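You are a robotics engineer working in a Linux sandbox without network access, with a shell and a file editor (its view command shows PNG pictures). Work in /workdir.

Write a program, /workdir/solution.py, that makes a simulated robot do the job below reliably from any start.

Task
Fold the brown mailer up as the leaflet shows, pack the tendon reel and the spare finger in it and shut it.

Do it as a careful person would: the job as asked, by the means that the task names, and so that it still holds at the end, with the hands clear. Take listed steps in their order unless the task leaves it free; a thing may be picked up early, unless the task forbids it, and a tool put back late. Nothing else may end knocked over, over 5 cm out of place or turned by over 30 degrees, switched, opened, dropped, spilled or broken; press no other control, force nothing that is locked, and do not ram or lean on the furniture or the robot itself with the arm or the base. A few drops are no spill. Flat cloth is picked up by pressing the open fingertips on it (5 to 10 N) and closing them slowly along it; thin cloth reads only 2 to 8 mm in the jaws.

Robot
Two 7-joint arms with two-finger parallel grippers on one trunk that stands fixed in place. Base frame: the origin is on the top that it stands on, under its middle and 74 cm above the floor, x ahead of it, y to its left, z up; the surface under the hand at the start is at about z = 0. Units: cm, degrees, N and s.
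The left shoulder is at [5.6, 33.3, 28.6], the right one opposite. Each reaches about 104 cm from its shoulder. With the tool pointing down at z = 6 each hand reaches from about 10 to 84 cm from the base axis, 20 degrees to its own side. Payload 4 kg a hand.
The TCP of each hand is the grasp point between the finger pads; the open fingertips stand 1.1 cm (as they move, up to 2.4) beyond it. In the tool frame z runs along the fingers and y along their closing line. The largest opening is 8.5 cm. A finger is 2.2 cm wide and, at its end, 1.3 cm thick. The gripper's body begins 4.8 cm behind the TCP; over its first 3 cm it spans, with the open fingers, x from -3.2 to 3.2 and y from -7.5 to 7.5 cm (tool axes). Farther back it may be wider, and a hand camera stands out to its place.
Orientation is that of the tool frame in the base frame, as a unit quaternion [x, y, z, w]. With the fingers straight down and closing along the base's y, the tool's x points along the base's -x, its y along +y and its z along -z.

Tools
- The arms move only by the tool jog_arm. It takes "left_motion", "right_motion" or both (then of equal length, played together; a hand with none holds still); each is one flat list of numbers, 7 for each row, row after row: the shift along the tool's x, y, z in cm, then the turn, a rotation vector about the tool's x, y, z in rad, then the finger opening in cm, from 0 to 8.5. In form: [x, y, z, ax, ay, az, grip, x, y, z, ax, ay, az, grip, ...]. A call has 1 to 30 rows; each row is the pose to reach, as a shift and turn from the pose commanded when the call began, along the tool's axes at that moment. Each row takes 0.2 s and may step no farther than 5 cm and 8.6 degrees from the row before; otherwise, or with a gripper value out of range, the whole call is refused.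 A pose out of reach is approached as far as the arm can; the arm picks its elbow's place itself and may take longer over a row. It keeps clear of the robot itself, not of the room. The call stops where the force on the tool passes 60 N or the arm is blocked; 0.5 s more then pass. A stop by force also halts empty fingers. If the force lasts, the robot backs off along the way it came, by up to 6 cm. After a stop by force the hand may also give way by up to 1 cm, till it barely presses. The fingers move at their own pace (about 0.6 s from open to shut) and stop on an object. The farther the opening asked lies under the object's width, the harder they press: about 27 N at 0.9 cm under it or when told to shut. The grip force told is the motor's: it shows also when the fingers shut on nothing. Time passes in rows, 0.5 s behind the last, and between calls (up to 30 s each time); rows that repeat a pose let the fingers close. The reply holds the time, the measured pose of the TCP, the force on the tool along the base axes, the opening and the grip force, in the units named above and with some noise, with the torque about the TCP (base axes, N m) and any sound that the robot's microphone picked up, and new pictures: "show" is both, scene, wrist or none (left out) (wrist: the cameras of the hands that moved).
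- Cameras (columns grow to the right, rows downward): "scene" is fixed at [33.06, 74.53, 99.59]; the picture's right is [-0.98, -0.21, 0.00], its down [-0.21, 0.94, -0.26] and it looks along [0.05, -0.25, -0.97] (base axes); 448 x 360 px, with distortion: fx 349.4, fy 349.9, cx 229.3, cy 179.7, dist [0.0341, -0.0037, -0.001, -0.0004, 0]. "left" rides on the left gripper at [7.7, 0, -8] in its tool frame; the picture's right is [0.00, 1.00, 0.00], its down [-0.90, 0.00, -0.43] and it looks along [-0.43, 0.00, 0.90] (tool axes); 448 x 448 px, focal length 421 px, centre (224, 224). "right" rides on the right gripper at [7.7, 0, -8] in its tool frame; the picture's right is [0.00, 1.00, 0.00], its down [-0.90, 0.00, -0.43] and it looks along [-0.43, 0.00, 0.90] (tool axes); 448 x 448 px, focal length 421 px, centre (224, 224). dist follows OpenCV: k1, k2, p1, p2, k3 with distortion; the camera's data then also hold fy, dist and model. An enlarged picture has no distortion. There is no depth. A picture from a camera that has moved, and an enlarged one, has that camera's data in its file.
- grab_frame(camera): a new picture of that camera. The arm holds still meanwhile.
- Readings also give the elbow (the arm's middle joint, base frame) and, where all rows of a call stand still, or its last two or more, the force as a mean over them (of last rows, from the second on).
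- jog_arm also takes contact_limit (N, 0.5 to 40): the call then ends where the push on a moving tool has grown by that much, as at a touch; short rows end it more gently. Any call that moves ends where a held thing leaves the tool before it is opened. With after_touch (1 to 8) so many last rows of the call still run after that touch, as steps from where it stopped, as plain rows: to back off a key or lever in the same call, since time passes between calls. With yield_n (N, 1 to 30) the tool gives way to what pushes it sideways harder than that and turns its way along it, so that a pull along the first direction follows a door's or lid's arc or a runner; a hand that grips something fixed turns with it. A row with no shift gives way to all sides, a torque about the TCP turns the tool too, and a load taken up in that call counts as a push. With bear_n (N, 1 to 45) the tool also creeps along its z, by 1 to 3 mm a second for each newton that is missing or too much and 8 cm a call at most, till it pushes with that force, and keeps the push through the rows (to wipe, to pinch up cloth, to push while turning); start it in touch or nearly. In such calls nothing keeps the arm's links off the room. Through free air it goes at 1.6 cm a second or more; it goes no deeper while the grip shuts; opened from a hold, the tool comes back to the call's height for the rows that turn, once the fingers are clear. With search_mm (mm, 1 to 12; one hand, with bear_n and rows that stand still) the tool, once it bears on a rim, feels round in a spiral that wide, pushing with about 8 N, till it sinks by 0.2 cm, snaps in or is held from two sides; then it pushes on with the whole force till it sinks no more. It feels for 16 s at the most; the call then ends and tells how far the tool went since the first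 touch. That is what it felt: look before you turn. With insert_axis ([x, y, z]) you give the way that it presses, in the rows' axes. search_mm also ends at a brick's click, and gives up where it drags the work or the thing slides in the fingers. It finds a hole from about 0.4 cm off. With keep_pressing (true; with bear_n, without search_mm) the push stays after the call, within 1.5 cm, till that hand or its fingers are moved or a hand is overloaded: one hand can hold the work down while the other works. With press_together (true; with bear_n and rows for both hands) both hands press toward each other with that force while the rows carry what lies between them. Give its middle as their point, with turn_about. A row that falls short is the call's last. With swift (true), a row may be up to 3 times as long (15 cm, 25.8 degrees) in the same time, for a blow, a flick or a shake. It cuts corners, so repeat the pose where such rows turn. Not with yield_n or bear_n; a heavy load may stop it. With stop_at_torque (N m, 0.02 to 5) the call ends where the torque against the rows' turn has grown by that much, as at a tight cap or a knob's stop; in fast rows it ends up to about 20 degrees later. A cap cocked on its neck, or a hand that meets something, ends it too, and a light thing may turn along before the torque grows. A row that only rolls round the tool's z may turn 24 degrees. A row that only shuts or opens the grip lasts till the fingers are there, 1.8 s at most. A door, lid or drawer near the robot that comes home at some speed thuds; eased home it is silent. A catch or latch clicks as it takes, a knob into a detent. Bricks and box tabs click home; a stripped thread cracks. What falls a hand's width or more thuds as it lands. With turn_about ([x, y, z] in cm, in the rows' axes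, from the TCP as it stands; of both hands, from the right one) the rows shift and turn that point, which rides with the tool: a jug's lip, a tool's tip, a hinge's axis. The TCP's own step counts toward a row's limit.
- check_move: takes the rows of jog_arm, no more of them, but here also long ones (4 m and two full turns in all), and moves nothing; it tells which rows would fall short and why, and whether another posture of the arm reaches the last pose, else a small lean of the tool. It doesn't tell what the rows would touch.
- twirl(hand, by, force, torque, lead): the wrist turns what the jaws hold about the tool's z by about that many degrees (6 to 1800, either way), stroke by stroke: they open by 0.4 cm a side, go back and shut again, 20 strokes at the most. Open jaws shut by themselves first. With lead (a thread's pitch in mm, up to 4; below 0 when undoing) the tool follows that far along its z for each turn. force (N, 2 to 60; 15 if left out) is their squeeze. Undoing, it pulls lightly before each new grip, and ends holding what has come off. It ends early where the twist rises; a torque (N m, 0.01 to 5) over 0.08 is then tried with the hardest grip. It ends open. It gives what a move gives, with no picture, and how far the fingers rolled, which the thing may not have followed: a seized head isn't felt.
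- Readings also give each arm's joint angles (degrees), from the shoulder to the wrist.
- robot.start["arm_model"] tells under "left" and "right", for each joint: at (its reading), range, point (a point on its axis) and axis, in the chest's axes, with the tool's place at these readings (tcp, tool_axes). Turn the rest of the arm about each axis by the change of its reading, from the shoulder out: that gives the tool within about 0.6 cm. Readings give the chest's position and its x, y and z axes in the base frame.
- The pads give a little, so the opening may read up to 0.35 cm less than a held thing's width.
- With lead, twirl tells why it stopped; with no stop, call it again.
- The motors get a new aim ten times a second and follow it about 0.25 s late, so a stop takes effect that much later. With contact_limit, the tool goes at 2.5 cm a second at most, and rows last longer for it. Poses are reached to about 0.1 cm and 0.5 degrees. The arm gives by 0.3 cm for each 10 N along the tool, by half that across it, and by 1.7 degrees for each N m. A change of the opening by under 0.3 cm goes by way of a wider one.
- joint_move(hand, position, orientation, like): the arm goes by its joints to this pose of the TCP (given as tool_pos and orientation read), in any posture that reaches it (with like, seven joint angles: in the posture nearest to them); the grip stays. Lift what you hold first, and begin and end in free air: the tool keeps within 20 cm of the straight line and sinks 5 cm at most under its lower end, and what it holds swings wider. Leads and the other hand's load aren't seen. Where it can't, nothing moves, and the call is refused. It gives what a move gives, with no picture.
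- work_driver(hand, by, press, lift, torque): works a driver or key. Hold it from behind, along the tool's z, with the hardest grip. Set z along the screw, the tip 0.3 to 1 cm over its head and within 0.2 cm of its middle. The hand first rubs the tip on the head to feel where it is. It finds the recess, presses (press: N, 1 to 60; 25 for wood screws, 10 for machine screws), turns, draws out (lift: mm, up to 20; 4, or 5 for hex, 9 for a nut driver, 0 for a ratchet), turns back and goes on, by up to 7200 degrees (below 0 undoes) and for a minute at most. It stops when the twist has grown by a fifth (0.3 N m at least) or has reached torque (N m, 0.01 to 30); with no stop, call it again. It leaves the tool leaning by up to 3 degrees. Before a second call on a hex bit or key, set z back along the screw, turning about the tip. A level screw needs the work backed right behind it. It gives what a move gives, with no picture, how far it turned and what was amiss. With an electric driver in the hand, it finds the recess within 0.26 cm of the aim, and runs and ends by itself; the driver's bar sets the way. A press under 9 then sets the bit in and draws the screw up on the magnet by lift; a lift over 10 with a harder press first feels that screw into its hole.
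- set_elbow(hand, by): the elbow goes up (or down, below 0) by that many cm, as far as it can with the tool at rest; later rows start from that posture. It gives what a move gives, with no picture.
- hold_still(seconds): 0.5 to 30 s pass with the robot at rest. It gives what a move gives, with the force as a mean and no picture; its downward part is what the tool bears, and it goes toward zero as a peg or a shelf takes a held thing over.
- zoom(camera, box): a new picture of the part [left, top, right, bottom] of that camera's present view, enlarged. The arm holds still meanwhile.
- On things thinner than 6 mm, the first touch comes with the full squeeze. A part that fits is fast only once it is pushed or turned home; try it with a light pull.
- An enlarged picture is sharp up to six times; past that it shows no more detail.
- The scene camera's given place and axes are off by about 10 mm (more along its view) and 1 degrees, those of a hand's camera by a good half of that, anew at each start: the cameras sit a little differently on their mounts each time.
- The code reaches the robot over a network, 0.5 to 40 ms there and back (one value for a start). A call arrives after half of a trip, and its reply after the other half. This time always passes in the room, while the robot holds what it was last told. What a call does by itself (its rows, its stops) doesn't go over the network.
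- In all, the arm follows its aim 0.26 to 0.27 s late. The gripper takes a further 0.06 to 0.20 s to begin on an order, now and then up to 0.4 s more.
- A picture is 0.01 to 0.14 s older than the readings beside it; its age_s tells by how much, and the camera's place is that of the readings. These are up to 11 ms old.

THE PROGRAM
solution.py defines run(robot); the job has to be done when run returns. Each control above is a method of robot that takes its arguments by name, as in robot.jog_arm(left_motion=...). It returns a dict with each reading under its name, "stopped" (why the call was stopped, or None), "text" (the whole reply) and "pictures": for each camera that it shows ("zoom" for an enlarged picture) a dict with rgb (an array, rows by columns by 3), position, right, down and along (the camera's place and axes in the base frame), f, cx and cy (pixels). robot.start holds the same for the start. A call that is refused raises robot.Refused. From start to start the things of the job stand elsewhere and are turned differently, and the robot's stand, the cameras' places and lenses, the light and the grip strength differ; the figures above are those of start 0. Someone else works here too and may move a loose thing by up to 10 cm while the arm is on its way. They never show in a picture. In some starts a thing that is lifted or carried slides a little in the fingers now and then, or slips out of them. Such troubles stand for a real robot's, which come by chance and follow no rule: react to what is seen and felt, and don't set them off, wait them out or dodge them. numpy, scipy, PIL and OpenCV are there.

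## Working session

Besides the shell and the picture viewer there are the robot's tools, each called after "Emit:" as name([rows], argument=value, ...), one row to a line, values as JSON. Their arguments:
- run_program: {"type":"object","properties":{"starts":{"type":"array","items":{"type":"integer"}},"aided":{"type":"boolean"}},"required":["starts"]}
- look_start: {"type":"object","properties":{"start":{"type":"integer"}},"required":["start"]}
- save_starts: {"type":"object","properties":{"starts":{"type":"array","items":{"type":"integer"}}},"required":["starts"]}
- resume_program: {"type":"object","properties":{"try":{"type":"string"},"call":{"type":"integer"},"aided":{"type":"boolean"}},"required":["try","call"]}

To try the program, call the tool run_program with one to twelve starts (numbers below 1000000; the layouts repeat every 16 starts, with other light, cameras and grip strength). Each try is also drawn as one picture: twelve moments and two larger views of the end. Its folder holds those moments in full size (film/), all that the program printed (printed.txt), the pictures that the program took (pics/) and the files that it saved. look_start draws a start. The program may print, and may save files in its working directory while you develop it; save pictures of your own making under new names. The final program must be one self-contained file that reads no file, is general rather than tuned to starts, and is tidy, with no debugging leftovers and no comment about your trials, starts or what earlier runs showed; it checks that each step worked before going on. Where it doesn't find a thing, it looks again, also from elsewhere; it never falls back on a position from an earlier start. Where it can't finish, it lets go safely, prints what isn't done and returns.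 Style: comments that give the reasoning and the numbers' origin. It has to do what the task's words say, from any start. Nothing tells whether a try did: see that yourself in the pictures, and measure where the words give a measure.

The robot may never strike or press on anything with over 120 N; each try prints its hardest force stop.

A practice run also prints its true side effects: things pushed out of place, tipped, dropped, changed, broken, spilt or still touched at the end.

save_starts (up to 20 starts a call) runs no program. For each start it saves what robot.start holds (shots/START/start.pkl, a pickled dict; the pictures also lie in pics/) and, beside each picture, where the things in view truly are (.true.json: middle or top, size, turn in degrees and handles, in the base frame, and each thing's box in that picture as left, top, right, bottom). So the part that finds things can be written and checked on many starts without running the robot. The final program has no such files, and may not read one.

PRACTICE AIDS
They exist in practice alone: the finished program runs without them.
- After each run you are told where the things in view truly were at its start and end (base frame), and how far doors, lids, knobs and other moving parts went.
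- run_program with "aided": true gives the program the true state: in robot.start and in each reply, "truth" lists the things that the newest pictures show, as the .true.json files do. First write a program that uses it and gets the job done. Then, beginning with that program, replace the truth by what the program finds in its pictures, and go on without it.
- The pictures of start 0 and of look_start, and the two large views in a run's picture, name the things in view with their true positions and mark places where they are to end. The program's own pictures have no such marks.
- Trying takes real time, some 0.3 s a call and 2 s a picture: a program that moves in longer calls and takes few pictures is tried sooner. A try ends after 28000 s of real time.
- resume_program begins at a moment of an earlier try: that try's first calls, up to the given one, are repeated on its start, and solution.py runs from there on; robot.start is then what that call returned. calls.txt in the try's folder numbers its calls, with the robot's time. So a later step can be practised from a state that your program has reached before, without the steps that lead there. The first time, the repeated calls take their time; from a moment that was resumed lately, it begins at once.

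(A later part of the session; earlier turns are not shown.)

```bash
cd /workdir && cat src/c_plan.py
```

```text
# ---------------------------------------------------------------------------- the room

Thing = namedtuple('Thing', 'site size')           # lying on the table: (x, y, yaw) and its box


def to_local(site, points):
    return (np.asarray(points, float) - [site[0], site[1], 0]) @ rot(Z, site[2])


class Table(namedtuple('Table', 'yaw low high')):
    """Its extent along its own axes; its +Y is towards the wall."""

    def depth(self, points):
        """How far inside its edge."""
        q = to_local((0, 0, self.yaw), points)[..., :2]
        return np.minimum(q - self.low, self.high - q).min(-1)


def box_distance(points, low, high):
    beyond = np.maximum(np.subtract(low, points), points - high)
    return norm(np.maximum(beyond, 0)) + np.minimum(beyond.max(-1), 0)


def rod_distance(points, a, b, radius):
    a, b = np.array(a, float), np.array(b, float)
    along = np.clip((points - a) @ (b - a) / ((b - a) @ (b - a)), 0, 1)
    return norm(points - a - along[..., None] * (b - a)) - radius


class Room:
    """Distance to everything that must not be touched, kept on a grid."""
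    CORNER, CELL, SHAPE = (-66, -105, 0), 1.5, (112, 141, 56)

    def __init__(self, table=None, leaflet=None):
        self.table, self.leaflet = table, leaflet
        slabs = [self.distances(self.cells(slice(k, k + 8))) for k in range(0, self.SHAPE[0], 8)]
        self.trunk, self.own, self.furniture = (np.concatenate(parts, dtype='f4') for parts in zip(*slabs))
        self.set_things([])

    def cells(self, along_x=slice(None), along_z=slice(None)):
        x, y, z = (corner + self.CELL * np.arange(size) for corner, size in zip(self.CORNER, self.SHAPE))
        return np.stack(np.meshgrid(x[along_x], y, z[along_z], indexing='ij'), -1)

    def distances(self, p):
        """To the trunk, to the trunk and the arms' columns, and to the furniture."""
        table, leaflet = self.table, self.leaflet
        columns = [rod_distance(p, shoulder - 40 * Z, shoulder, 4.7) for shoulder in SHOULDER.values()]
        trunk = [np.maximum(norm(p[..., :2] + (1.5, 0)) - 4.6, p[..., 2] - 9),    # its foot,
                 box_distance(p, (-12, -3, 8), (8, 3, 13)),                       # its bracket
                 rod_distance(p, (-1, 0, 10), (-22, 0, 75), 3.5)]                 # and its pole
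        around = [np.full(p.shape[:-1], 99.)]
        if leaflet is not None:                                                   # an easel leaning back
            q = to_local(leaflet, p)
            around.append(np.maximum(box_distance(q, (-21.3, -9.8, -9), (21.3, 300, 27)),
                                     -(q[..., 1] + 9.8) * 0.87 + q[..., 2] * 0.49))
        if table is not None:
            # The wall is behind the table.  At either end, a counter of the usual size (90 cm high,
            # 62 deep) may stand against that wall, with jars on it a hand's length from its edge.
            q = to_local((0, 0, table.yaw), p) - [0, table.high[1], 0]
            q[..., 0] = np.maximum(q[..., 0] - table.high[0], table.low[0] - q[..., 0])
            around += [-q[..., 1], box_distance(q, (2.5, -63, -9), (300, 99, 16.5)), box_distance(q, (14, -60, -9), (300, 99, 38))]
        return [np.minimum.reduce(parts) for parts in (trunk, trunk + columns, around)]

    def set_things(self, things):
        self.around = self.furniture.copy()
        for thing in things:
            q = to_local(thing.site, self.cells(along_z=slice(12)))
            half = np.array(thing.size) / 2
            near = box_distance(q, -half * [1, 1, 9], half * [1, 1, 2])
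            self.around[:, :, :12] = np.minimum(self.around[:, :, :12], near)
        self.grid = np.minimum(self.own, self.around)

    def gap(self, points, grid=None):
        """Interpolated between the cells; OpenCV does that for two axes many times faster than SciPy."""
        x, y, z = (np.clip((np.asarray(points)[..., k].astype('f4').ravel() - self.CORNER[k]) / self.CELL, 0, size - 1.05)
                   for k, size in enumerate(self.SHAPE))
        sheet, width = (self.grid if grid is None else grid).reshape(-1, self.SHAPE[2]), min(len(x), 4096)
        if not width:
            return np.zeros(np.shape(points)[:-1])
        columns, rows = (np.resize(part, (-(-len(x) // width), width)) for part in (z, y + np.floor(x) * self.SHAPE[1]))
        near, far = (cv2.remap(sheet[skip:], columns, rows, cv2.INTER_LINEAR).ravel()[:len(x)] for skip in (0, self.SHAPE[1]))
        return (near + (far - near) * (x - np.floor(x))).reshape(np.shape(points)[:-1])

    def arm_gap(self, balls, first=0):
        """The two balls next to the shoulder are left out: they always overlap its own column."""
        keep = np.r_[first:len(BALLS) + 5, -3:0]
        return (self.gap(balls[..., keep, :]) - ARM_RADII[keep]).min(-1)


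# ---------------------------------------------------------------------------- choosing strokes and sites

def placed(sites, poses):
    """Poses of the mailer frame in the base frame; arrays of sites and of poses broadcast."""
    sites = np.asarray(sites, float)
    turn = rot(Z, sites[..., 2])
    return Pose(apply(turn, poses.p) + sites * [1, 1, 0], turn @ poses.R, poses.grip)


def shifted(poses, by):
    return [pose._replace(p=pose.p + by) for pose in poses]


def picked(poses, *index):
    return Pose(*(part[index] for part in poses))


def comfort(room, hand, poses, spare=1.):
    """Least margin of each pose, to the joints' limits and (less some cm to spare) to the room."""
    ease = posture(hand, poses.p, poses.R)[2]
    fine = ease > 0
    balls = arm_balls(hand, poses.p[fine], poses.R[fine], np.broadcast_to(poses.grip, ease.shape)[fine])[0]
    ease[fine] = np.minimum(ease[fine], room.arm_gap(balls) - spare)
    return ease


def margins(room, step, sites, worker, wanted=0.):
    """Margins of a step's strokes and of its holds at each site; over 3 cm is as good as any.

    Whatever has fallen below the wanted margin is not looked at any further.
    """
    strokes = np.tile(np.minimum(3 * step.stroke_room, step.limit[worker]), (len(sites), 1))
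    for key in range(step.keys.p.shape[1]):
        i, j = np.nonzero(strokes > wanted)
        strokes[i, j] = np.minimum(strokes[i, j], comfort(room, worker, placed(sites[i], picked(step.keys, j, key))))
    if step.kind == 'wall':                                       # it begins at table height: best not at the table's edge
        beside = placed(sites[:, None], picked(step.keys, slice(None), 1))
        support = room.table.depth(beside.p + beside.R[..., 2] * 2.4)
        strokes = np.minimum(strokes, 0.4 + np.maximum(abs(support + 1) - 2.2, 0))
    if not step.may_hold:
        return strokes, np.full((len(sites), 1), 3.)
    holds = np.minimum(3 * step.hold_room, 3) * ((strokes > wanted) @ (2 * step.apart > wanted))
    for poses in (step.hovers, step.hold_poses):
        i, j = np.nonzero(holds > wanted)
        poses = placed(sites[i], picked(poses, j))
        holds[i, j] = np.minimum(holds[i, j], comfort(room, OTHER[worker], poses))
    pressing = np.array([hold.kind in ('base', 'flap') for hold in step.holds])[j]
    holds[i, j] = np.minimum(holds[i, j], np.where(pressing, room.table.depth(poses.p + poses.R[..., 2] * 2) - 4.5, 3))
    return strokes, holds


def best_margin(room, step, sites, wanted):
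    """For each site, the margin of the step's best pair of stroke and hold."""
    best = np.full(len(sites), -9.)
    for worker, k in itertools.product(HANDS, range(0, len(sites), 300)):
        strokes, holds = margins(room, step.prepare(), sites[k:k + 300], worker, wanted)
        for i in np.nonzero((strokes.max(1) > wanted) & (holds.max(1) > wanted))[0]:
            best[k + i] = max(best[k + i], np.minimum(np.minimum(strokes[i, :, None], holds[i]), 2 * step.apart).max())
    return best


Plan = namedtuple('Plan', 'margin worker number stroke hold')


def plans(room, step, site, held=None):
    """The ways to do a step where the mailer lies, best first; `held` is the (hand, hold) in use."""
    @functools.cache
    def working(worker, i):
        poses = placed(site, stacked(step.strokes[i]))
        return comfort(room, worker, poses).min(), arm_balls(worker, *poses)[0][::4]

    options = []
    for worker in HANDS:
        (strokes,), (holds,) = margins(room, step.prepare(), site[None], worker)
        for i in np.nonzero(strokes > 0)[0]:
            strokes[i] = min(strokes[i], working(worker, i)[0])
        pairs = np.minimum(np.minimum(strokes[:, None], holds), 2 * step.apart)
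        merit = pairs + 0.15 * (strokes[:, None] + holds + np.minimum(step.apart, 4)) - step.twist / 60
        merit -= 0.03 * lean_of(step.keys.R[:, 2, None])          # upright is surer
        for hand, number in step.tried:                           # what has failed is likely to fail again
            merit -= (hand == worker) * (0.3 + (np.arange(len(strokes))[:, None] == number))
        if step.may_hold:
            merit -= 0.01 * lean_of(step.hold_poses.R)
            merit += [held is not None and held[0] != worker and held[1] is hold for hold in step.holds]
        options += [(-merit[i, j], pairs[i, j], worker, i, j) for i, j in zip(*np.nonzero(pairs > 0))]
    for _, margin, worker, i, j in sorted(options)[:200]:
        if step.may_hold:
            one, other = working(worker, i)[1], arm_balls(OTHER[worker], *placed(site, step.holds[j].pose))[0]
            links = slice(len(BALLS), None)
            if min(balls_gap(one, ARM_RADII, other[links], LINK_RADII).min(),
                   balls_gap(one[:, links], LINK_RADII, other, ARM_RADII).min()) < 2.5:
                continue
        yield Plan(margin, worker, i, step.strokes[i], step.holds[j])


class Slides:
    """All the sites that the card can be slid to without brushing anything, and the ways there."""
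    CELL, TURN = 1.0, 5

    def __init__(self, room, site, folds, tight=False):
        self.room, reach = room, 47 if tight else 32
        rim = np.concatenate([on_panel(name, along_outline(panel.outline, 3), folds) for name, panel in PANELS.items()])
        self.rim = rim[np.unique((rim / 1.5).round(), axis=0, return_index=True)[1]]
        steps = np.arange(-reach, reach + 1) * self.CELL
        # A flat blank can only be drawn along under the fingertips, which does not turn it.
        turns = np.arange(0, 360, self.TURN) if 'front wall' in folds else [0]
        self.sites = site + np.stack(np.meshgrid(steps, steps, turns, indexing='ij'), -1)
        self.start, self.pinched = np.array(site, float), 'front wall' in folds
        dots, unheld = raised_dots(folds), raised_dots(folds, set(PANELS) - {'front wall'})
        self.holds = [hold for hold in HOLDS if hold.kind in (('pinch',) if self.pinched else ('base', 'flap'))
                      and min(hand_gap(hold.pose._replace(grip=hold.hover.grip), dots, slice(2, None)),
                              hand_gap(hold.pose, unheld), hand_gap(hold.hover, dots)) > 0.4]
        # A flat flap fits under an arm's column, but is only taken there if it starts there or room is tight.
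        flat = self.rim[:, 2] < 0.5
        tight = tight or (flat.any() and self.clearance(self.start, room.own, self.rim[flat]) < 0.15)
        parts = (room.around, self.rim), (room.own, self.rim[~flat]), (room.trunk if tight else room.own, self.rim[flat])
        self.tests = [(grid, rim, self.clearance(self.start, grid, rim) - 0.15) for grid, rim in parts if len(rim)]
        free = np.stack([self.is_clear(layer) for layer in np.moveaxis(self.sites, 2, 0)], -1)
        regions = ndimage.label(np.tile(free, 3), np.ones((3, 3, 3)))[0]      # three times round, as yaws wrap
        free = (regions == regions[reach, reach, len(turns)]).reshape(*free.shape[:2], 3, -1).any(2) & free
        free[free] = self.can_hold(self.sites[free])
        index = np.arange(free.size).reshape(free.shape)
        links = []
        for move in itertools.product((-1, 0, 1), repeat=3):
            if move > (0, 0, 0) and abs(move[2]) < len(turns):
                neighbour = np.roll(index, move, (0, 1, 2))
                both = free & free.flat[neighbour]
                both[[0, -1]] = both[:, [0, -1]] = False
                cost = norm(np.multiply(move, (self.CELL, self.CELL, self.TURN * 0.2)))
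                links.append((index[both], neighbour[both], np.full(both.sum(), cost)))
        a, b, cost = map(np.concatenate, zip(*links))
        self.cost, self.previous = dijkstra(sparse.csr_matrix((cost, (a, b)), shape=(free.size,) * 2), False,
                                            index[reach, reach, 0], return_predecessors=True)
        self.coarse = (index[2::3, 2::3, ::2] if len(turns) > 1 else index[::2, ::2]).ravel()
        self.sites = self.sites.reshape(-1, 3)

    def clearance(self, sites, grid=None, rim=None):
        return self.room.gap(to_world(sites[..., None, :], self.rim if rim is None else rim), grid).min(-1)

    def is_clear(self, sites):
        """A card that starts close to something may take a while to get clear."""
        corners = to_world(sites[..., None, :], np.pad(PANELS['base'].outline, ((0, 0), (0, 1))))
        support = self.room.table.depth(corners)
        away = norm((sites - self.start)[..., :2]) + abs(wrap((sites - self.start)[..., 2])) * 0.2
        free = (support.mean(-1) > 4) | (away < 6)
        for grid, rim, at_start in self.tests:
            free[free] = self.clearance(sites[free], grid, rim) > np.minimum(at_start + 0.08 * away[free], 1.2)
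        return free

    def hold_margin(self, hand, hold, sites):
        poses = placed(sites, hold.pose._replace(grip=np.full(len(sites), hold.pose.grip)))
        support = 9 if self.pinched else self.room.table.depth(poses.p + poses.R[..., 2] * 2) - 4.5
        return np.minimum(comfort(self.room, hand, poses), support)

    def can_hold(self, sites):
        found = site_distance(sites, self.start) < 0.1
        for hold, hand in itertools.product(sorted(self.holds, key=lambda hold: hold.pose.R[2, 2]), HANDS):
            if not found.all():
                found[~found] = self.hold_margin(hand, hold, sites[~found]) > 0.8
        return found

    def route(self, goal):
        """Sites along the way to one of self.sites, with the grid's stairs cut off."""
        cells = [goal]
        while self.previous[cells[-1]] >= 0:
            cells.append(self.previous[cells[-1]])
        sites = self.sites[cells[::-1]]
        sites[:, 2] = np.unwrap(sites[:, 2], period=360)
        route, k = [sites[0]], 0
        while k < len(sites) - 1:
            for j in range(len(sites) - 1, k, -1):
                line = np.linspace(sites[k], sites[j], j - k + 1)[1:]
                if j == k + 1 or (self.is_clear(line).all() and self.can_hold(line).all()):
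                    break
            route += list(np.linspace(sites[k], sites[j], 3 * (j - k) + 1)[1:])
            k = j
        return np.array(route)


def site_distance(a, b):
    """Five degrees count as much as a centimetre."""
    change = np.subtract(a, b)
    return np.hypot(norm(change[..., :2]), wrap(change[..., 2]) * 0.2)


def better_site(room, slides, steps, wanted, to_pick=()):
    """The index of the reachable site that suits the longest run of the coming steps, or None.

    The box keeps a hand's width from the points `to_pick`, if it can.
    """
    cells = np.nonzero(np.isfinite(slides.cost))[0]
    cells = cells if len(cells) < 1500 else np.intersect1d(cells, slides.coarse)
    cells = cells[slides.clearance(slides.sites[cells]) > np.clip(slides.clearance(slides.start) - 0.15, 0.5, 1.2)]
    for site in steps[0].barred:
        cells = cells[site_distance(slides.sites[cells], site) > 7]
    for point in to_pick:
        roomy = norm(to_world(slides.sites[cells, None], slides.rim)[..., :2] - point[:2]).min(-1) > 10
        cells = cells[roomy] if roomy.sum() > 50 else cells
    least, runs = np.full(len(cells), 2.), []
    for step in steps:
        least = np.minimum(least, best_margin(room, step, slides.sites[cells], wanted))
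        cells, least = cells[least > wanted], least[least > wanted]
        if not len(cells):
            break
        inland = np.minimum(room.table.depth(slides.sites[cells] * [1, 1, 0]), 10)   # a slip should leave it on the table
        order = np.argsort(slides.cost[cells] * 0.02 - least - 0.08 * inland)
        runs.append(cells[order[:45:3]])
        cells, least = cells[order[:1500]], least[order[:1500]]
    for count in range(len(runs), 0, -1):                         # so far the arms were looked at one by one
        for cell in runs[count - 1]:
            found = (next(plans(room, step, slides.sites[cell]), None) for step in steps[:count])
            if all(plan and plan.margin > wanted for plan in found):
                return cell
    return None


# ---------------------------------------------------------------------------- ways through free air

def polar(hand, pose):
    """A pose as heading and distance from the arm's column, height, lean (2) and roll.

    The roll is counted as the last joint counts it, so that straight lines in these numbers
    never run through that joint's end.
    """
    offset, axis = pose.p - SHOULDER[hand], pose.R[:, 2]
    lean = lean_of(pose.R) * -axis[:2] / (norm(axis[:2]) + 1e-12)
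    straight = leaned(pose.R, lean + 1e-12, -norm(lean))
    elbow, wrist, _ = posture(hand, pose.p, pose.R)
    joint = heading((wrist - elbow) @ pose.R)
    roll = joint + wrap(heading(straight[:, 0]) - heading(offset) - joint)
    return np.array([heading(offset), norm(offset[:2]), pose.p[2], *lean, roll])


def from_polar(hand, rows, grip):
    rows = np.asarray(rows, float)
    p = SHOULDER[hand] * [1, 1, 0] + rot(Z, rows[:, 0])[..., 0] * rows[:, 1:2] + rows[:, 2:3] * Z
    lean = Rotation.from_rotvec(np.radians(np.stack([-rows[:, 4], rows[:, 3], 0 * rows[:, 0]], -1))).as_matrix()
    return Pose(p, lean @ upright(rows[:, 0] + rows[:, 5]), np.full(len(rows), grip))


POLAR_CM = np.array([0.75, 1, 1, 0.5, 0.5, 0.4])                 # what a unit of each is worth as a way


def polar_line(a, b):
    return np.linspace(a, b, int(norm((b - a) * POLAR_CM) / 1.5) + 2)[1:]


def air_route(room, hand, start, goal, other_balls, card_dots, load, over_table, random, until):
    """Poses from start to goal that keep clear of everything, or None.

    Tried in turn: straight, up and over, tucked in, and (until that processor time) two random trees grown
    towards each other.  `load` are balls (x, y, z, radius) in the tool frame.  Next to its ends a
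    way need be no roomier than they are.
    """
    ends = np.array([polar(hand, start), polar(hand, goal)])
    load = np.reshape(load, (-1, 4))

    def gaps(rows):
        poses = from_polar(hand, rows, goal.grip)
        balls, ease = arm_balls(hand, *poses)
        found = [ease + 1.5, room.arm_gap(balls), balls_gap(balls, ARM_RADII, other_balls, ARM_RADII) - 0.5,
                 (balls[..., 2] - ARM_RADII).min(-1) - 0.5, [hand_gap(Pose(*pose), card_dots) for pose in zip(*poses)]]
        if len(load):
            carried = poses.p[:, None] + load[:, :3] @ np.swapaxes(poses.R, -1, -2)
            found += [(room.gap(carried) - load[:, 3]).min(-1), balls_gap(carried, load[:, 3], other_balls, ARM_RADII),
                      balls_gap(carried, load[:, 3], card_dots, np.zeros(len(card_dots)))]
        if over_table:
            found.append(room.table.depth(poses.p) - 2.5)
        return np.transpose(found)

    at_ends = gaps(ends)
    if at_ends[1, 2] < -0.5:                                      # the other arm is where this one is to go
        return None

    def free_run(a, b):
        """The rows from a towards b, as far as they are free."""
        rows = polar_line(a, b)
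        away = norm((rows[:, None] - ends) * POLAR_CM)
        wanted = np.minimum((at_ends + 0.05 * away[..., None]).min(1), 1.6) - 0.15
        return rows[np.logical_and.accumulate((gaps(rows) >= wanted).all(1))]

    def is_free(a, b):
        return len(free_run(a, b)) == len(polar_line(a, b))

    def grown():
        trees = [[[end]] for end in ends]                         # each node is its way from the root
        for k in itertools.takewhile(lambda _: time.process_time() < until, range(300)):
            aim = ends[random.integers(2)] + (random.normal(size=6) * [30, 12, 6, 16, 16, 50] + [0, 0, 14, 0, 0, 0]) * random.random()
            met = []
            for tree in trees[::(-1) ** k]:
                way = min(tree, key=lambda way: norm((way[-1] - aim) * POLAR_CM))
                run = free_run(way[-1], aim)
                if not len(run):
                    break
                tree.append(way + [run[-1]])
                met.append(tree[-1])
                if len(met) == 2 and np.allclose(run[-1], aim):
                    there, back = met[::(-1) ** k]
                    return there + back[-2::-1]
                aim = run[-1]
        return None

    simple = [ends] + [[ends[0], *(np.r_[end[:2], max(end[2], height), end[3:]] for end in ends), ends[1]]
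                       for height in (ends[:, 2].max() + 3, 20, 28, 36)]
    simple += [[ends[0], np.r_[ends[0, :2], 38, ends[0, 3:]], *((end[0], distance, 38, 0, 0, roll) for end in ends),
                np.r_[ends[1, :2], 38, ends[1, 3:]], ends[1]] for distance, roll in ((28, 90), (28, -90), (21, 90), (21, -90))]
    corners = next((way for way in map(np.array, simple) if all(map(is_free, way, way[1:]))), None)
    corners = grown() if corners is None else corners
    if corners is None:
        return None
    rows, k = [], 0
    while k < len(corners) - 1:                                   # leave out the corners that are not needed
        j = next(j for j in range(len(corners) - 1, k, -1) if j == k + 1 or is_free(corners[k], corners[j]))
        rows, k = rows + list(polar_line(corners[k], corners[j])), j
    return [Pose(*pose) for pose in zip(*from_polar(hand, rows, goal.grip))]


def resting_poses(room, hand, near, avoid):
    """High, upright poses for an idle hand that keep clear of these arm balls, nearest first."""
    now, headings = polar(hand, near), np.arange(-150, 151, 12)
    tucked = from_polar(hand, list(itertools.product(headings, (16, 22, 30), [38], [0], [0], (-90, 0, 90))), near.grip)
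    walled = headings[comfort(room, hand, tucked).reshape(len(headings), -1).max(1) < 0]
    headings = [aim for aim in headings if not ((walled - now[0]) * (walled - aim) < 0).any()]
    rows = np.array(list(itertools.product(headings, (30, 38, 46, 54), (27, 34), [0], [0], (-90, 0, 90))))
    poses = from_polar(hand, rows, near.grip)
    balls = arm_balls(hand, *poses)[0]
    margin = np.minimum(comfort(room, hand, poses), balls_gap(balls[:, None], ARM_RADII, avoid, ARM_RADII).min(1) / 2.5)
    cost = norm((rows - now) * POLAR_CM) - 12 * np.minimum(margin, 4) + 25 * (rows[:, 0] * SIGN[hand] > 100)   # beyond the trunk's pole
    return [Pose(*(part[k] for part in poses)) for k in np.argsort(cost) if margin[k] > np.clip(margin.max() - 0.2, 0.3, 1.5)]
```

```bash
cd /workdir && cat src/e_views.py
```

```text
# ---------------------------------------------------------------------------- pictures

CAMERA_AT = np.array([7.7, 0, -8])                               # a hand's camera, in the tool frame
CAMERA_AXES = np.array([[0, 1, 0], [-0.903, 0, -0.43], [-0.43, 0, 0.903]]).T
COLUMNS = np.array([(*shoulder[:2], z, 5.0) for shoulder in SHOULDER.values() for z in range(2, 33, 5)]
                   + [(-1.5, 0, 3, 5.5), (-7, 0, 10.5, 4.5), (-1, 0, 10.5, 4.5), (5, 0, 10.5, 4.5)]
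                   + [(-1 - 21 * share, 0, 10 + 65 * share, 3.8) for share in np.linspace(0, 1, 15)])


def robot_balls(*arms):
    return np.concatenate([COLUMNS] + [np.column_stack([balls, ARM_RADII]) for balls in arms])


class Lens:
    """What has been learnt about one hand's camera."""

    def __init__(self):
        self.error = np.zeros(6)          # of its mount: shift in cm and turn in degrees, along its own axes
        self.wood = None                  # redness and yellowness of the table, under this camera's colour cast


class Camera:
    """A pinhole camera among balls (x, y, z, radius) that hide things from it."""

    def __init__(self, p, R, balls, lens, f=421., centre=(224, 224), size=(448, 448)):
        self.p, self.R, self.lens = np.array(p, float), np.array(R, float), lens
        self.f, self.centre, self.size = f, np.array(centre) - 0.5, np.array(size)
        self.balls = balls[norm(balls[:, :3] - self.p) > balls[:, 3] + 1.5]

    def placed(self):
        error = self.lens.error
        return self.p + self.R @ error[:3], self.R @ cv2.Rodrigues(np.radians(error[3:]))[0]

    def pixels(self, points):
        p, R = self.placed()
        q = (points - p) @ R
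        return q[..., :2] / np.maximum(q[..., 2:], 0.01) * self.f + self.centre

    def sees(self, points, border=6):
        """Which points are in the picture and not behind the robot."""
        pixels = self.pixels(points)
        seen = ((pixels >= border) & (pixels <= self.size - 1 - border)).all(-1)
        rays, centres = points[seen] - self.p, self.balls[:, :3] - self.p
        ahead = unit(rays) @ centres.T
        along = np.clip(ahead, 0, norm(rays)[:, None])
        seen[seen] = ((centres ** 2).sum(-1) - 2 * along * ahead + along ** 2 > (self.balls[:, 3] + 0.5) ** 2).all(-1)
        return seen


class View(Camera):
    """A picture from a hand's camera."""

    def __init__(self, picture, balls, lens):
        super().__init__(picture['position'], np.transpose([picture[axis] for axis in ('right', 'down', 'along')]), balls, lens,
                         picture['f'], (picture['cx'], picture['cy']), picture['rgb'].shape[1::-1])
        self.rgb = picture['rgb']
        # In log ratios a colour cast is a mere offset.  Grain and gloss move the wood's colour along
        # the line R/G = 0.45 G/B, so redness is counted from that line: card 0.05, dark red floor 0.3.
        red, green, blue = cv2.split(np.log(cv2.GaussianBlur(self.rgb.astype('f4'), (0, 0), 1.2) + 4))
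        self.yellow = green - blue
        self.red = red - green - 0.45 * self.yellow
        self.light = green

    def hidden(self):
        """NaN where the robot stands before the table, else 0."""
        pixels = np.moveaxis(np.mgrid[2:self.size[1]:4, 2:self.size[0]:4][::-1], 0, -1)
        p, R = self.placed()
        rays = np.insert((pixels - self.centre) / self.f, 2, 1, -1) @ R.T
        seen = self.sees(p - rays * p[2] / np.minimum(rays[..., 2:], -0.01), 0)
        return cv2.resize(np.where(seen, 0, np.nan).astype('f4'), tuple(self.size), interpolation=cv2.INTER_NEAREST)

    @functools.lru_cache(maxsize=64)
    def looks_like(self, kind):
        """1 for the pixels of that kind of surface, 0 for the others."""
        red, yellow = self.red - self.lens.wood[0], self.yellow - self.lens.wood[1]
        wood, grey = (abs(yellow) < 0.18) & (abs(red) < 0.13), (yellow < -0.2) & (abs(red) < 0.11)
        dim = self.light < (np.median(self.light[wood]) if wood.any() else 0) - 0.35
        return self.hidden + {
            'wood': wood, 'table': wood & (abs(red + 0.015) < 0.05), 'card': wood * np.clip((red - 0.01) / 0.035, 0, 1),
            'white': grey & ~dim, 'dark': grey & dim, 'floor': (red > 0.15) & (yellow < -0.15),
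            'red': red > 0.45, 'blue': yellow < -0.62}[kind]


def table_colour(views):
    """The table is the least red of the wooden things in the room, and fills most of the pictures."""
    red, yellow = (np.concatenate([getattr(view, name)[::4, ::4].ravel() for view in views]) for name in ('red', 'yellow'))
    red, yellow = (values[abs(yellow - 0.4) < 0.17] for values in (red, yellow))
    mode = np.percentile(red, 20)
    for _ in range(6):
        near = abs(red - mode) < 0.015
        mode = red[near].mean()
    return mode, np.median(yellow[near])


def hand_camera(pose, balls):
    return Camera(pose.p + pose.R @ CAMERA_AT, pose.R @ CAMERA_AXES, balls, Lens())


def looking_poses(target, distance):
    """Open hands all round whose camera has the target a little above the middle of its picture."""
    ray = unit(CAMERA_AXES @ (0, -0.08, 1))
    leans = [(0, 0)] + list(itertools.product(range(0, 360, 45), (20, 38)))
    R = np.array([leaned(upright(yaw), rot(Z, towards) @ X, lean) for yaw in range(0, 360, 30) for towards, lean in leans])
    R = R[(R @ ray)[:, 2] < -0.7]                                 # no flatter than 45 degrees
    return Pose(target - R @ (CAMERA_AT + ray * distance), R, np.full(len(R), OPEN))


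# ---------------------------------------------------------------------------- finding things by their colours

def level_grid(centre, reach, cell):
    steps = np.arange(-round(reach / cell), round(reach / cell) + 1) * cell
    return np.stack(np.meshgrid(centre[0] + steps, centre[1] + steps, [0], indexing='ij'), -1)[:, :, 0]


def mosaic(views, kind, points):
    """For a grid of points: the share of the pictures that show this kind of surface there, or NaN."""
    layers = np.array([cv2.remap(view.looks_like(kind).astype('f4'), view.pixels(points).astype('f4'), None,
                                 cv2.INTER_LINEAR, borderValue=np.nan) for view in views])
    count = np.isfinite(layers).sum(0)
    return np.nansum(layers, 0) / np.where(count, count, np.nan)


def best_stretch(values):
    """Start and end of the run of values with the greatest sum."""
    sums = np.r_[0, np.cumsum(values)]
    end = np.argmax(sums - np.minimum.accumulate(sums))
    return np.argmin(sums[:end + 1]), end


def find_table(views, blank):
    """The rectangle with the most table and the least else; its front is the side with the most floor beyond."""
    reach, cell = 110, 0.5
    grid = level_grid((0, 0), reach, cell)
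    top, white, floor = (mosaic(views, kind, grid) for kind in ('table', 'white', 'floor'))
    worth = np.nan_to_num(1.5 * top + 0.4 * white - floor - 0.5, nan=-0.02).astype('f4')     # the leaflet stands on it
    worth[(norm(grid - to_world(blank, 5 * Y)) < 24) & ~(floor > 0.1)] = 0.3

    def rectangle(yaw):
        cells = ((grid @ rot(Z, yaw).T + reach) / cell).astype('f4')
        turned = cv2.remap(worth, cells[..., 1], cells[..., 0], cv2.INTER_LINEAR)
        x0, x1 = best_stretch(np.maximum(turned, 0).sum(1) - 1)
        for _ in range(2):
            y0, y1 = best_stretch(turned[x0:x1].sum(0))
            x0, x1 = best_stretch(turned[:, y0:y1].sum(1))
        return turned[x0:x1, y0:y1].sum(), Table(yaw, np.array([x0, y0]) * cell - reach, np.array([x1 - 1, y1 - 1]) * cell - reach)

    def floor_in_front(table):
        q = to_local((0, 0, table.yaw), grid[floor > 0.5])
        return ((q[:, 0] > table.low[0]) & (q[:, 0] < table.high[0]) & (abs(q[:, 1] - table.low[1] + 12) < 12)).sum()

    yaw = max(range(0, 90, 3), key=lambda yaw: rectangle(yaw)[0])
    yaw = max(yaw + np.arange(-2, 2, 0.25), key=lambda yaw: rectangle(yaw)[0])
    tables = [rectangle(float(wrap(yaw + turn)))[1] for turn in (0, 90, 180, 270)]
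    return max(sorted(tables, key=lambda table: table.high[1] - table.low[1])[:2], key=floor_in_front)


def match(views, pattern, grid, yaws, allowed=True):
    """The site on a grid that a pattern fits best, and the fit: 1 at best, 0 for nothing.

    A pattern lists (kind of surface, points in the thing's frame, weight); a negative weight
    tells where that surface is not to be seen.
    """
    cell, size = grid[1, 0, 0] - grid[0, 0, 0], len(grid)
    border = int(max(norm(points[:, :2]).max() for _, points, _ in pattern) / cell) + 2
    wide = level_grid(grid[size // 2, size // 2], (size // 2 + border) * cell, cell)

    @functools.cache
    def layer(kind, z):
        return np.nan_to_num(mosaic(views, kind, wide + Z * z)).astype('f4')

    fits = np.zeros((len(yaws), size, size), 'f4')
    for fit, yaw in zip(fits, yaws):
        for kind, points, weight in pattern:
            corners = (points @ rot(Z, yaw).T / cell + border).round().astype(int)
            for (i, j, _), z in zip(corners, points[:, 2]):
                fit += weight / len(points) * layer(kind, z)[i:i + size, j:j + size]
    fits = np.where(allowed, fits, -9)
    best, cells = np.unravel_index(fits.argmax(), fits.shape), np.argwhere(fits >= fits.max() - 0.01)
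    k, i, j = cells[(abs(cells - best) <= 8).all(1)].T            # the middle of a flat top
    return np.array([*grid[i, j, :2].mean(0), wrap(yaws[k].mean())]), float(fits[best])


def find(views, pattern, table=None, near=None, turns=(0, 180)):
    """Search the whole table, or near a site, with yaws of turns[0] +- turns[1]; then sharpen the best match."""
    radius = max(norm(points[:, :2]).max() for _, points, _ in pattern)
    cell = 1. if radius > 10 else 0.5
    grid = level_grid((15, 0), 85, cell) if near is None else level_grid(near, 14, cell)
    step = np.degrees(1.5 * cell / radius)
    yaws = turns[0] + np.linspace(-turns[1], turns[1], int(2 * turns[1] / step) + 1)
    site, _ = match(views, pattern, grid, yaws, table is None or table.depth(grid) > 1)
    return match(views, pattern, level_grid(site, 2 * cell, cell / 5), site[2] + np.linspace(-step, step, 9) * (turns[1] > 0))


def patch(xs, ys, zs):
    return np.array(list(itertools.product(xs, ys, zs)), float)


def ring(radius, z, count=20):
    return rot(Z, np.arange(count) * 360 / count) @ X * radius + Z * z


def easel_face(xs, zs):
    points = patch(xs, [-9.65], zs)
    return points + Y * points[:, 2:] * 0.563


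# Sizes and colours are from rectified close-ups.  The leaflet leans back on an easel; its margin is white.
LEAFLET = [('white', easel_face(np.linspace(-20.3, 20.3, 15), [0.6]), 0.5),
           ('white', easel_face(np.linspace(-20, 20, 13), (3, 7, 11, 15)), 0.5),
           ('table', easel_face((-20, -17, -10, 0, 10, 17, 20), (0.6, 3, 7, 11)), -0.7),
           ('white', patch(np.linspace(-20, 20, 15), (-10.6, -12.5), [0]), -0.7),
           ('white', easel_face((-26, -23.5, -22, 22, 23.5, 26), (0.6, 3)), -0.7)]
LOOKS = {
    FINGER: [('red', patch((-5.3, -4.5, 3.95, 5.3), (-0.3, 0.3), [1.5]), 0.35), ('red', patch((-6.3, -3.6, 3.1, 6.3), (-0.3, 0.3), [1.5]), -0.2),
             ('blue', patch((-2.3, -1.5, -0.65), (-0.55, 0.55), [1.5]), 0.35),
             ('wood', patch(np.linspace(-4.5, 4, 9), (-1.4, 1.4), [1.5]), 0.3), ('wood', patch(np.linspace(-4.5, 4, 9), (-0.6, 0.6), [1.5]), -0.3)],
    REEL: [('dark', ring(2.15, 1.7), 0.6), ('dark', ring(0.8, 1.7, 6), 0.4), ('dark', ring(2.9, 1.7), -0.6), ('dark', ring(3.8, 1.7), -0.4)]}


def find_item(views, item, table, near=None):
    return find(views, LOOKS[item], table, near, (0, 180 * (item is FINGER)))


def card_pattern(folds):
    """Card all along the inside of the mailer's outline, as seen from above, and none just outside it."""
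    dots = np.concatenate([on_panel(name, DOTS[name], folds) for name in PANELS])
    grid = level_grid((0, 5), 27, 1.5).reshape(-1, 3)
    gaps = norm(grid[:, None, :2] - dots[:, :2])
    grid[:, 2] = (np.where(gaps < gaps.min(1, keepdims=True) + 0.7, dots[:, 2], 0).max(1) / 3).round() * 3
    outside = gaps.min(1) > 0.9
    inward = norm(grid[:, None, :2] - grid[outside, :2]).min(1)
    return [('card', grid[~outside & (inward > 1.6) & (inward < 4)], 1), ('card', grid[outside & (gaps.min(1) < 2.6)], -1)]


# ---------------------------------------------------------------------------- fitting the card's edges

def _edges(name):
    """Points along a panel's outline and the way it runs there, without the creases of its flaps."""
    outline = PANELS[name].outline
    points, ways = [], []
    for a, b in zip(outline, np.roll(outline, -1, 0)):
        count = round(norm(b - a) / 0.7)
        points += [a + (b - a) * (k + 0.5) / count for k in range(count)]
        ways += [unit(b - a)] * count
    points, free = np.array(points), np.ones(len(points), bool)
    for flap in PANELS.values():
        if flap.parent == name:
            free &= ~within(flap.outline, points + 0.2 * flap.out[:2])
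    return points[free], np.array(ways)[free]


EDGES = {name: _edges(name) for name in PANELS}


def card_edges(folds, names=PANELS):
    """Points on the card's edges, a second set a little further along them, and which of them can show.

    A crease shows as an edge only once it is bent.
    """
    parts = []
    for name in names:
        panel, (points, ways) = PANELS[name], EDGES[name]
        shows = (abs(points @ panel.out[:2] - panel.crease) > 0.01) | (abs(folds.get(name, 0)) > 35) | (name == 'base')
        parts.append((on_panel(name, points, folds), on_panel(name, points + 0.1 * ways, folds), shows))
    return map(np.concatenate, zip(*parts))


def _shades(outline):
    """A panel's outline, 2 mm larger and with its last corner repeated so that all have eight."""
    grown = outline + 0.2 * np.sign(outline - outline.mean(0))
    return np.pad(grown, ((0, 8 - len(grown)), (0, 0)), 'edge')


SHADES = {name: _shades(panel.outline) for name, panel in PANELS.items()}


@functools.lru_cache(maxsize=8)
def shades(*folds):
    """The corners of all panels and the next corner of each; a panel's middle and its normal."""
    corners = np.array([on_panel(name, outline, dict(folds)) for name, outline in SHADES.items()])
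    return corners, np.roll(corners, -1, 1), corners.mean(1), np.array([placement(name, dict(folds))[0][:, 2] for name in SHADES])


def in_sight(camera, site, folds, points):
    """Which points (mailer frame) the camera sees, past the robot and the card itself.

    Every panel is convex: it hides what is inside the pyramid from the eye through its outline, and beyond it.
    """
    (corners, following, middles, normals), eye = shades(*folds.items()), to_local(site, camera.p)
    rays, faces = (points - eye).T, np.cross(corners - eye, following - eye)
    faces *= np.sign(faces @ (middles - eye)[..., None])
    inside = (faces.reshape(-1, 3) @ rays >= 0).reshape(len(faces), 8, -1).all(1)
    share = ((middles - eye) * normals).sum(1)[:, None] / (normals @ rays + 1e-9)
    return camera.sees(to_world(site, points)) & ~(inside & (share > 0) & ((1 - share) * norm(rays.T) > 0.5)).any(0)


def edge_profiles(view, points, further, reach):
    """How much of an edge (0 to 1) there is at each pixel across these edges, and the way across."""
    pixels = view.pixels(points)
    along = unit(view.pixels(further) - pixels)
    across = along @ [[0, 1], [-1, 0]]
    spots = (pixels[:, None, None] + across[:, None, None] * np.arange(-reach - 1, reach + 2)[:, None, None]
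             + along[:, None, None] * np.array([-3, 0, 3])[:, None]).astype('f4').reshape(len(points), -1, 2)
    squared = 0
    for image, typical in ((view.light, 0.045), (view.red, 0.016)):           # of a plain edge, over two pixels
        values = cv2.remap(image, spots, None, cv2.INTER_LINEAR, borderMode=cv2.BORDER_REPLICATE).reshape(len(points), -1, 3).mean(2)
        squared += ((values[:, 2:] - values[:, :-2]) / typical) ** 2
    ridge = squared / ndimage.maximum_filter1d(squared + 1e-9, 7, axis=1)     # keeps a strong edge as narrow as a weak one
    return squared / (1 + squared) * ridge ** 2, across


Fit = namedtuple('Fit', 'site folds share doubt')
MOUNT_DOUBT = np.array([0.4, 0.4, 0.6, 0.6, 0.6, 0.6])            # of a Lens.error, as the robot's data give it


def fit_card(views, site, folds, reach=1.5, calibrate=False, panels=PANELS):
    """Move the model so that its edges lie on those in the pictures.

    The unknowns are the site, the bent creases' angles and, to calibrate, the cameras' mounts.
    The site is first searched on a grid within `reach`; then all are drawn to the nearest edges,
    with a pull that narrows from round to round.  `share` is that of the model's edges that
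    were found, and `doubt` how unsure the site's x and y remain.
    """
    folds = {**folds, **locked(folds)}
    bent = [name for name in panels if folds.get(name) and name not in locked(folds)]
    lenses = list(dict.fromkeys(view.lens for view in views)) if calibrate else []
    doubts = np.concatenate([[3, 3, 6], [5.] * len(bent), *[MOUNT_DOUBT] * len(lenses)])
    first = np.concatenate([site, [folds[name] for name in bent], *[np.zeros(6)] * len(lenses)])
    values, offsets = first.copy(), np.arange(-45, 46)

    def state(values):
        for lens, error in zip(lenses, values[3 + len(bent):].reshape(-1, 6)):
            lens.error = error
        return values[:3], {**folds, **dict(zip(bent, values[3:]))}

    def measure():
        """Edge profiles, and by how many pixels each unknown moves each edge across itself."""
        moved = []
        for step in np.eye(len(values)) * 0.05:
            site, now = state(values + step)
            points = to_world(site, next(card_edges(now, panels)))
            moved.append([view.pixels(points) for view in views])
        site, now = state(values)
        points, further, shows = card_edges(now, panels)
        profiles, slopes = [np.zeros((0, len(offsets)))], [np.zeros((0, len(values)))]
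        for view, there in zip(views, np.swapaxes(moved, 0, 1)):
            seen = shows & in_sight(view, site, now, points)
            if seen.any():
                here, ahead = to_world(site, points[seen]), to_world(site, further[seen])
                profile, across = edge_profiles(view, here, ahead, offsets[-1])
                profiles.append(profile)
                slopes.append(((there[:, seen] - view.pixels(here)) * across).sum(-1).T / 0.05)
        return np.concatenate(profiles), np.concatenate(slopes)

    profiles, slopes = measure()
    if len(profiles) < 20:
        return Fit(site, folds, 0., 9.)
    # Edges that hang on unsure angles count for little in the search: their profiles are smeared.
    smear = np.hypot(norm(slopes[:, 3:] * doubts[3:]), 2)
    blurred = np.array([ndimage.gaussian_filter1d(row - row.mean(), width, mode='constant') for row, width in zip(profiles, smear)])
    steps = np.arange(-reach, reach + 0.1, 0.25)
    grid = np.array(list(itertools.product(steps, steps, steps[::2] * 3)))
    index = np.clip((grid @ slopes[:, :3].T).round().astype(int) - offsets[0], 0, len(offsets) - 1)
    values[:3] += grid[blurred[np.arange(len(blurred)), index].sum(1).argmax()]

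    for widths in ((1, 0.8, 0.6), (0.45, 0.3, 0.2), (0.1, 0.05, 0, 0)):
        (profiles, slopes), change = measure(), np.zeros(len(values))
        for width in np.repeat(widths, 3):
            spread = np.hypot(width * norm(slopes[:, 3:] * doubts[3:]), 1.5 + 2 * width)
            pull = profiles ** 2 * np.exp(-0.5 * ((offsets - (slopes @ change)[:, None]) / spread[:, None]) ** 2)
            found = pull.sum(1) / (pull.sum(1) + 0.15)
            # Neighbouring points err alike, so that each is worth a tenth of a measurement.
            weighted = slopes.T * found / spread ** 2 * 0.1
            covariance = np.linalg.inv(weighted @ slopes + np.diag(doubts ** -2.))
            change = covariance @ (weighted @ (pull @ offsets / (pull.sum(1) + 1e-9)) + (first - values) / doubts ** 2)
        values += change
    return Fit(*state(values), float((found > 0.5).mean()), float(np.sqrt(np.linalg.eigvalsh(covariance[:2, :2]).max())))


def family(names):
    """These panels and all that hang on them."""
    found = []
    for name, panel in PANELS.items():
        if name in names or panel.parent in found:
            found.append(name)
    return found


def edge_score(views, site, folds, panels):
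    """By how many the points of these panels' edges that are found outnumber those that are missed."""
    (points, further, shows), score = card_edges(folds, panels), 0
    for view in views:
        seen = shows & in_sight(view, site, folds, points)
        if seen.any():
            profile = edge_profiles(view, to_world(site, points[seen]), to_world(site, further[seen]), 3)[0]
            score += (2 * profile.max(1) - 1).sum()
    return score


def covered(view, site, folds, panels):
    """The pixels that these panels cover in a picture of a quarter the size."""
    mask = np.zeros(view.size[::-1] // 4, 'u1')
    for name in panels:
        corners = view.pixels(to_world(site, on_panel(name, PANELS[name].outline, folds)))
        cv2.fillConvexPoly(mask, np.clip(corners * 2 - 3, -9000, 9000).round().astype('i4'), 1, shift=3)
    return mask > 0


def unexplained(view, site, folds, panels):
    """For each such pixel outside these panels: its area in square cm if it shows card, else minus that."""
    card = cv2.resize(np.nan_to_num(2 * view.looks_like('card') - 1), tuple(view.size // 4), interpolation=cv2.INTER_AREA)
    return np.where(covered(view, site, folds, panels), 0, card * (4 * norm(view.p - site * [1, 1, 0]) / view.f) ** 2)


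SURE = 0.8                                # of the edges have to be found for a fit to count


def read_card(views, site, folds, step=None):
    """After a try at a step: place the card by the panels that it left alone, then try all shapes of the others."""
    moved = family(step.goal) if step else []
    rest, shapes = [name for name in PANELS if name not in moved], [folds]
    if 'back wall' in moved[:1] or 0 < folds.get('back wall', 0) < 35:
        # With that wall only just begun the card is tail-heavy, and may have rocked back onto it.
        shapes = [{**folds, 'base': angle} for angle in ((0, 7, 14, 21) if step else (0, folds['back wall']))]
    fit = None
    for shape in shapes:
        if fit is None or fit.share < 0.93:
            other = fit_card(views, site, shape, panels=rest)
            fit = other if fit is None or other.share > fit.share + 0.04 else fit
    if step is None:
        return fit

    areas = [unexplained(view, fit.site, fit.folds, rest) for view in views]

    def score(shape):
        """Edges alone would take the creases of a flat flap for a standing one; its silhouette tells them apart."""
        silhouette = sum(area[covered(view, fit.site, shape, moved)].sum() for view, area in zip(views, areas))
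        return (edge_score(views, fit.site, shape, moved) + 0.6 * silhouette
                - sum(abs(shape.get(name, 0) - folds.get(name, 0)) for name in step.goal) / 50)

    return fit_card(views, fit.site, max(step.outcomes(fit.folds), key=score), 0.5)
```

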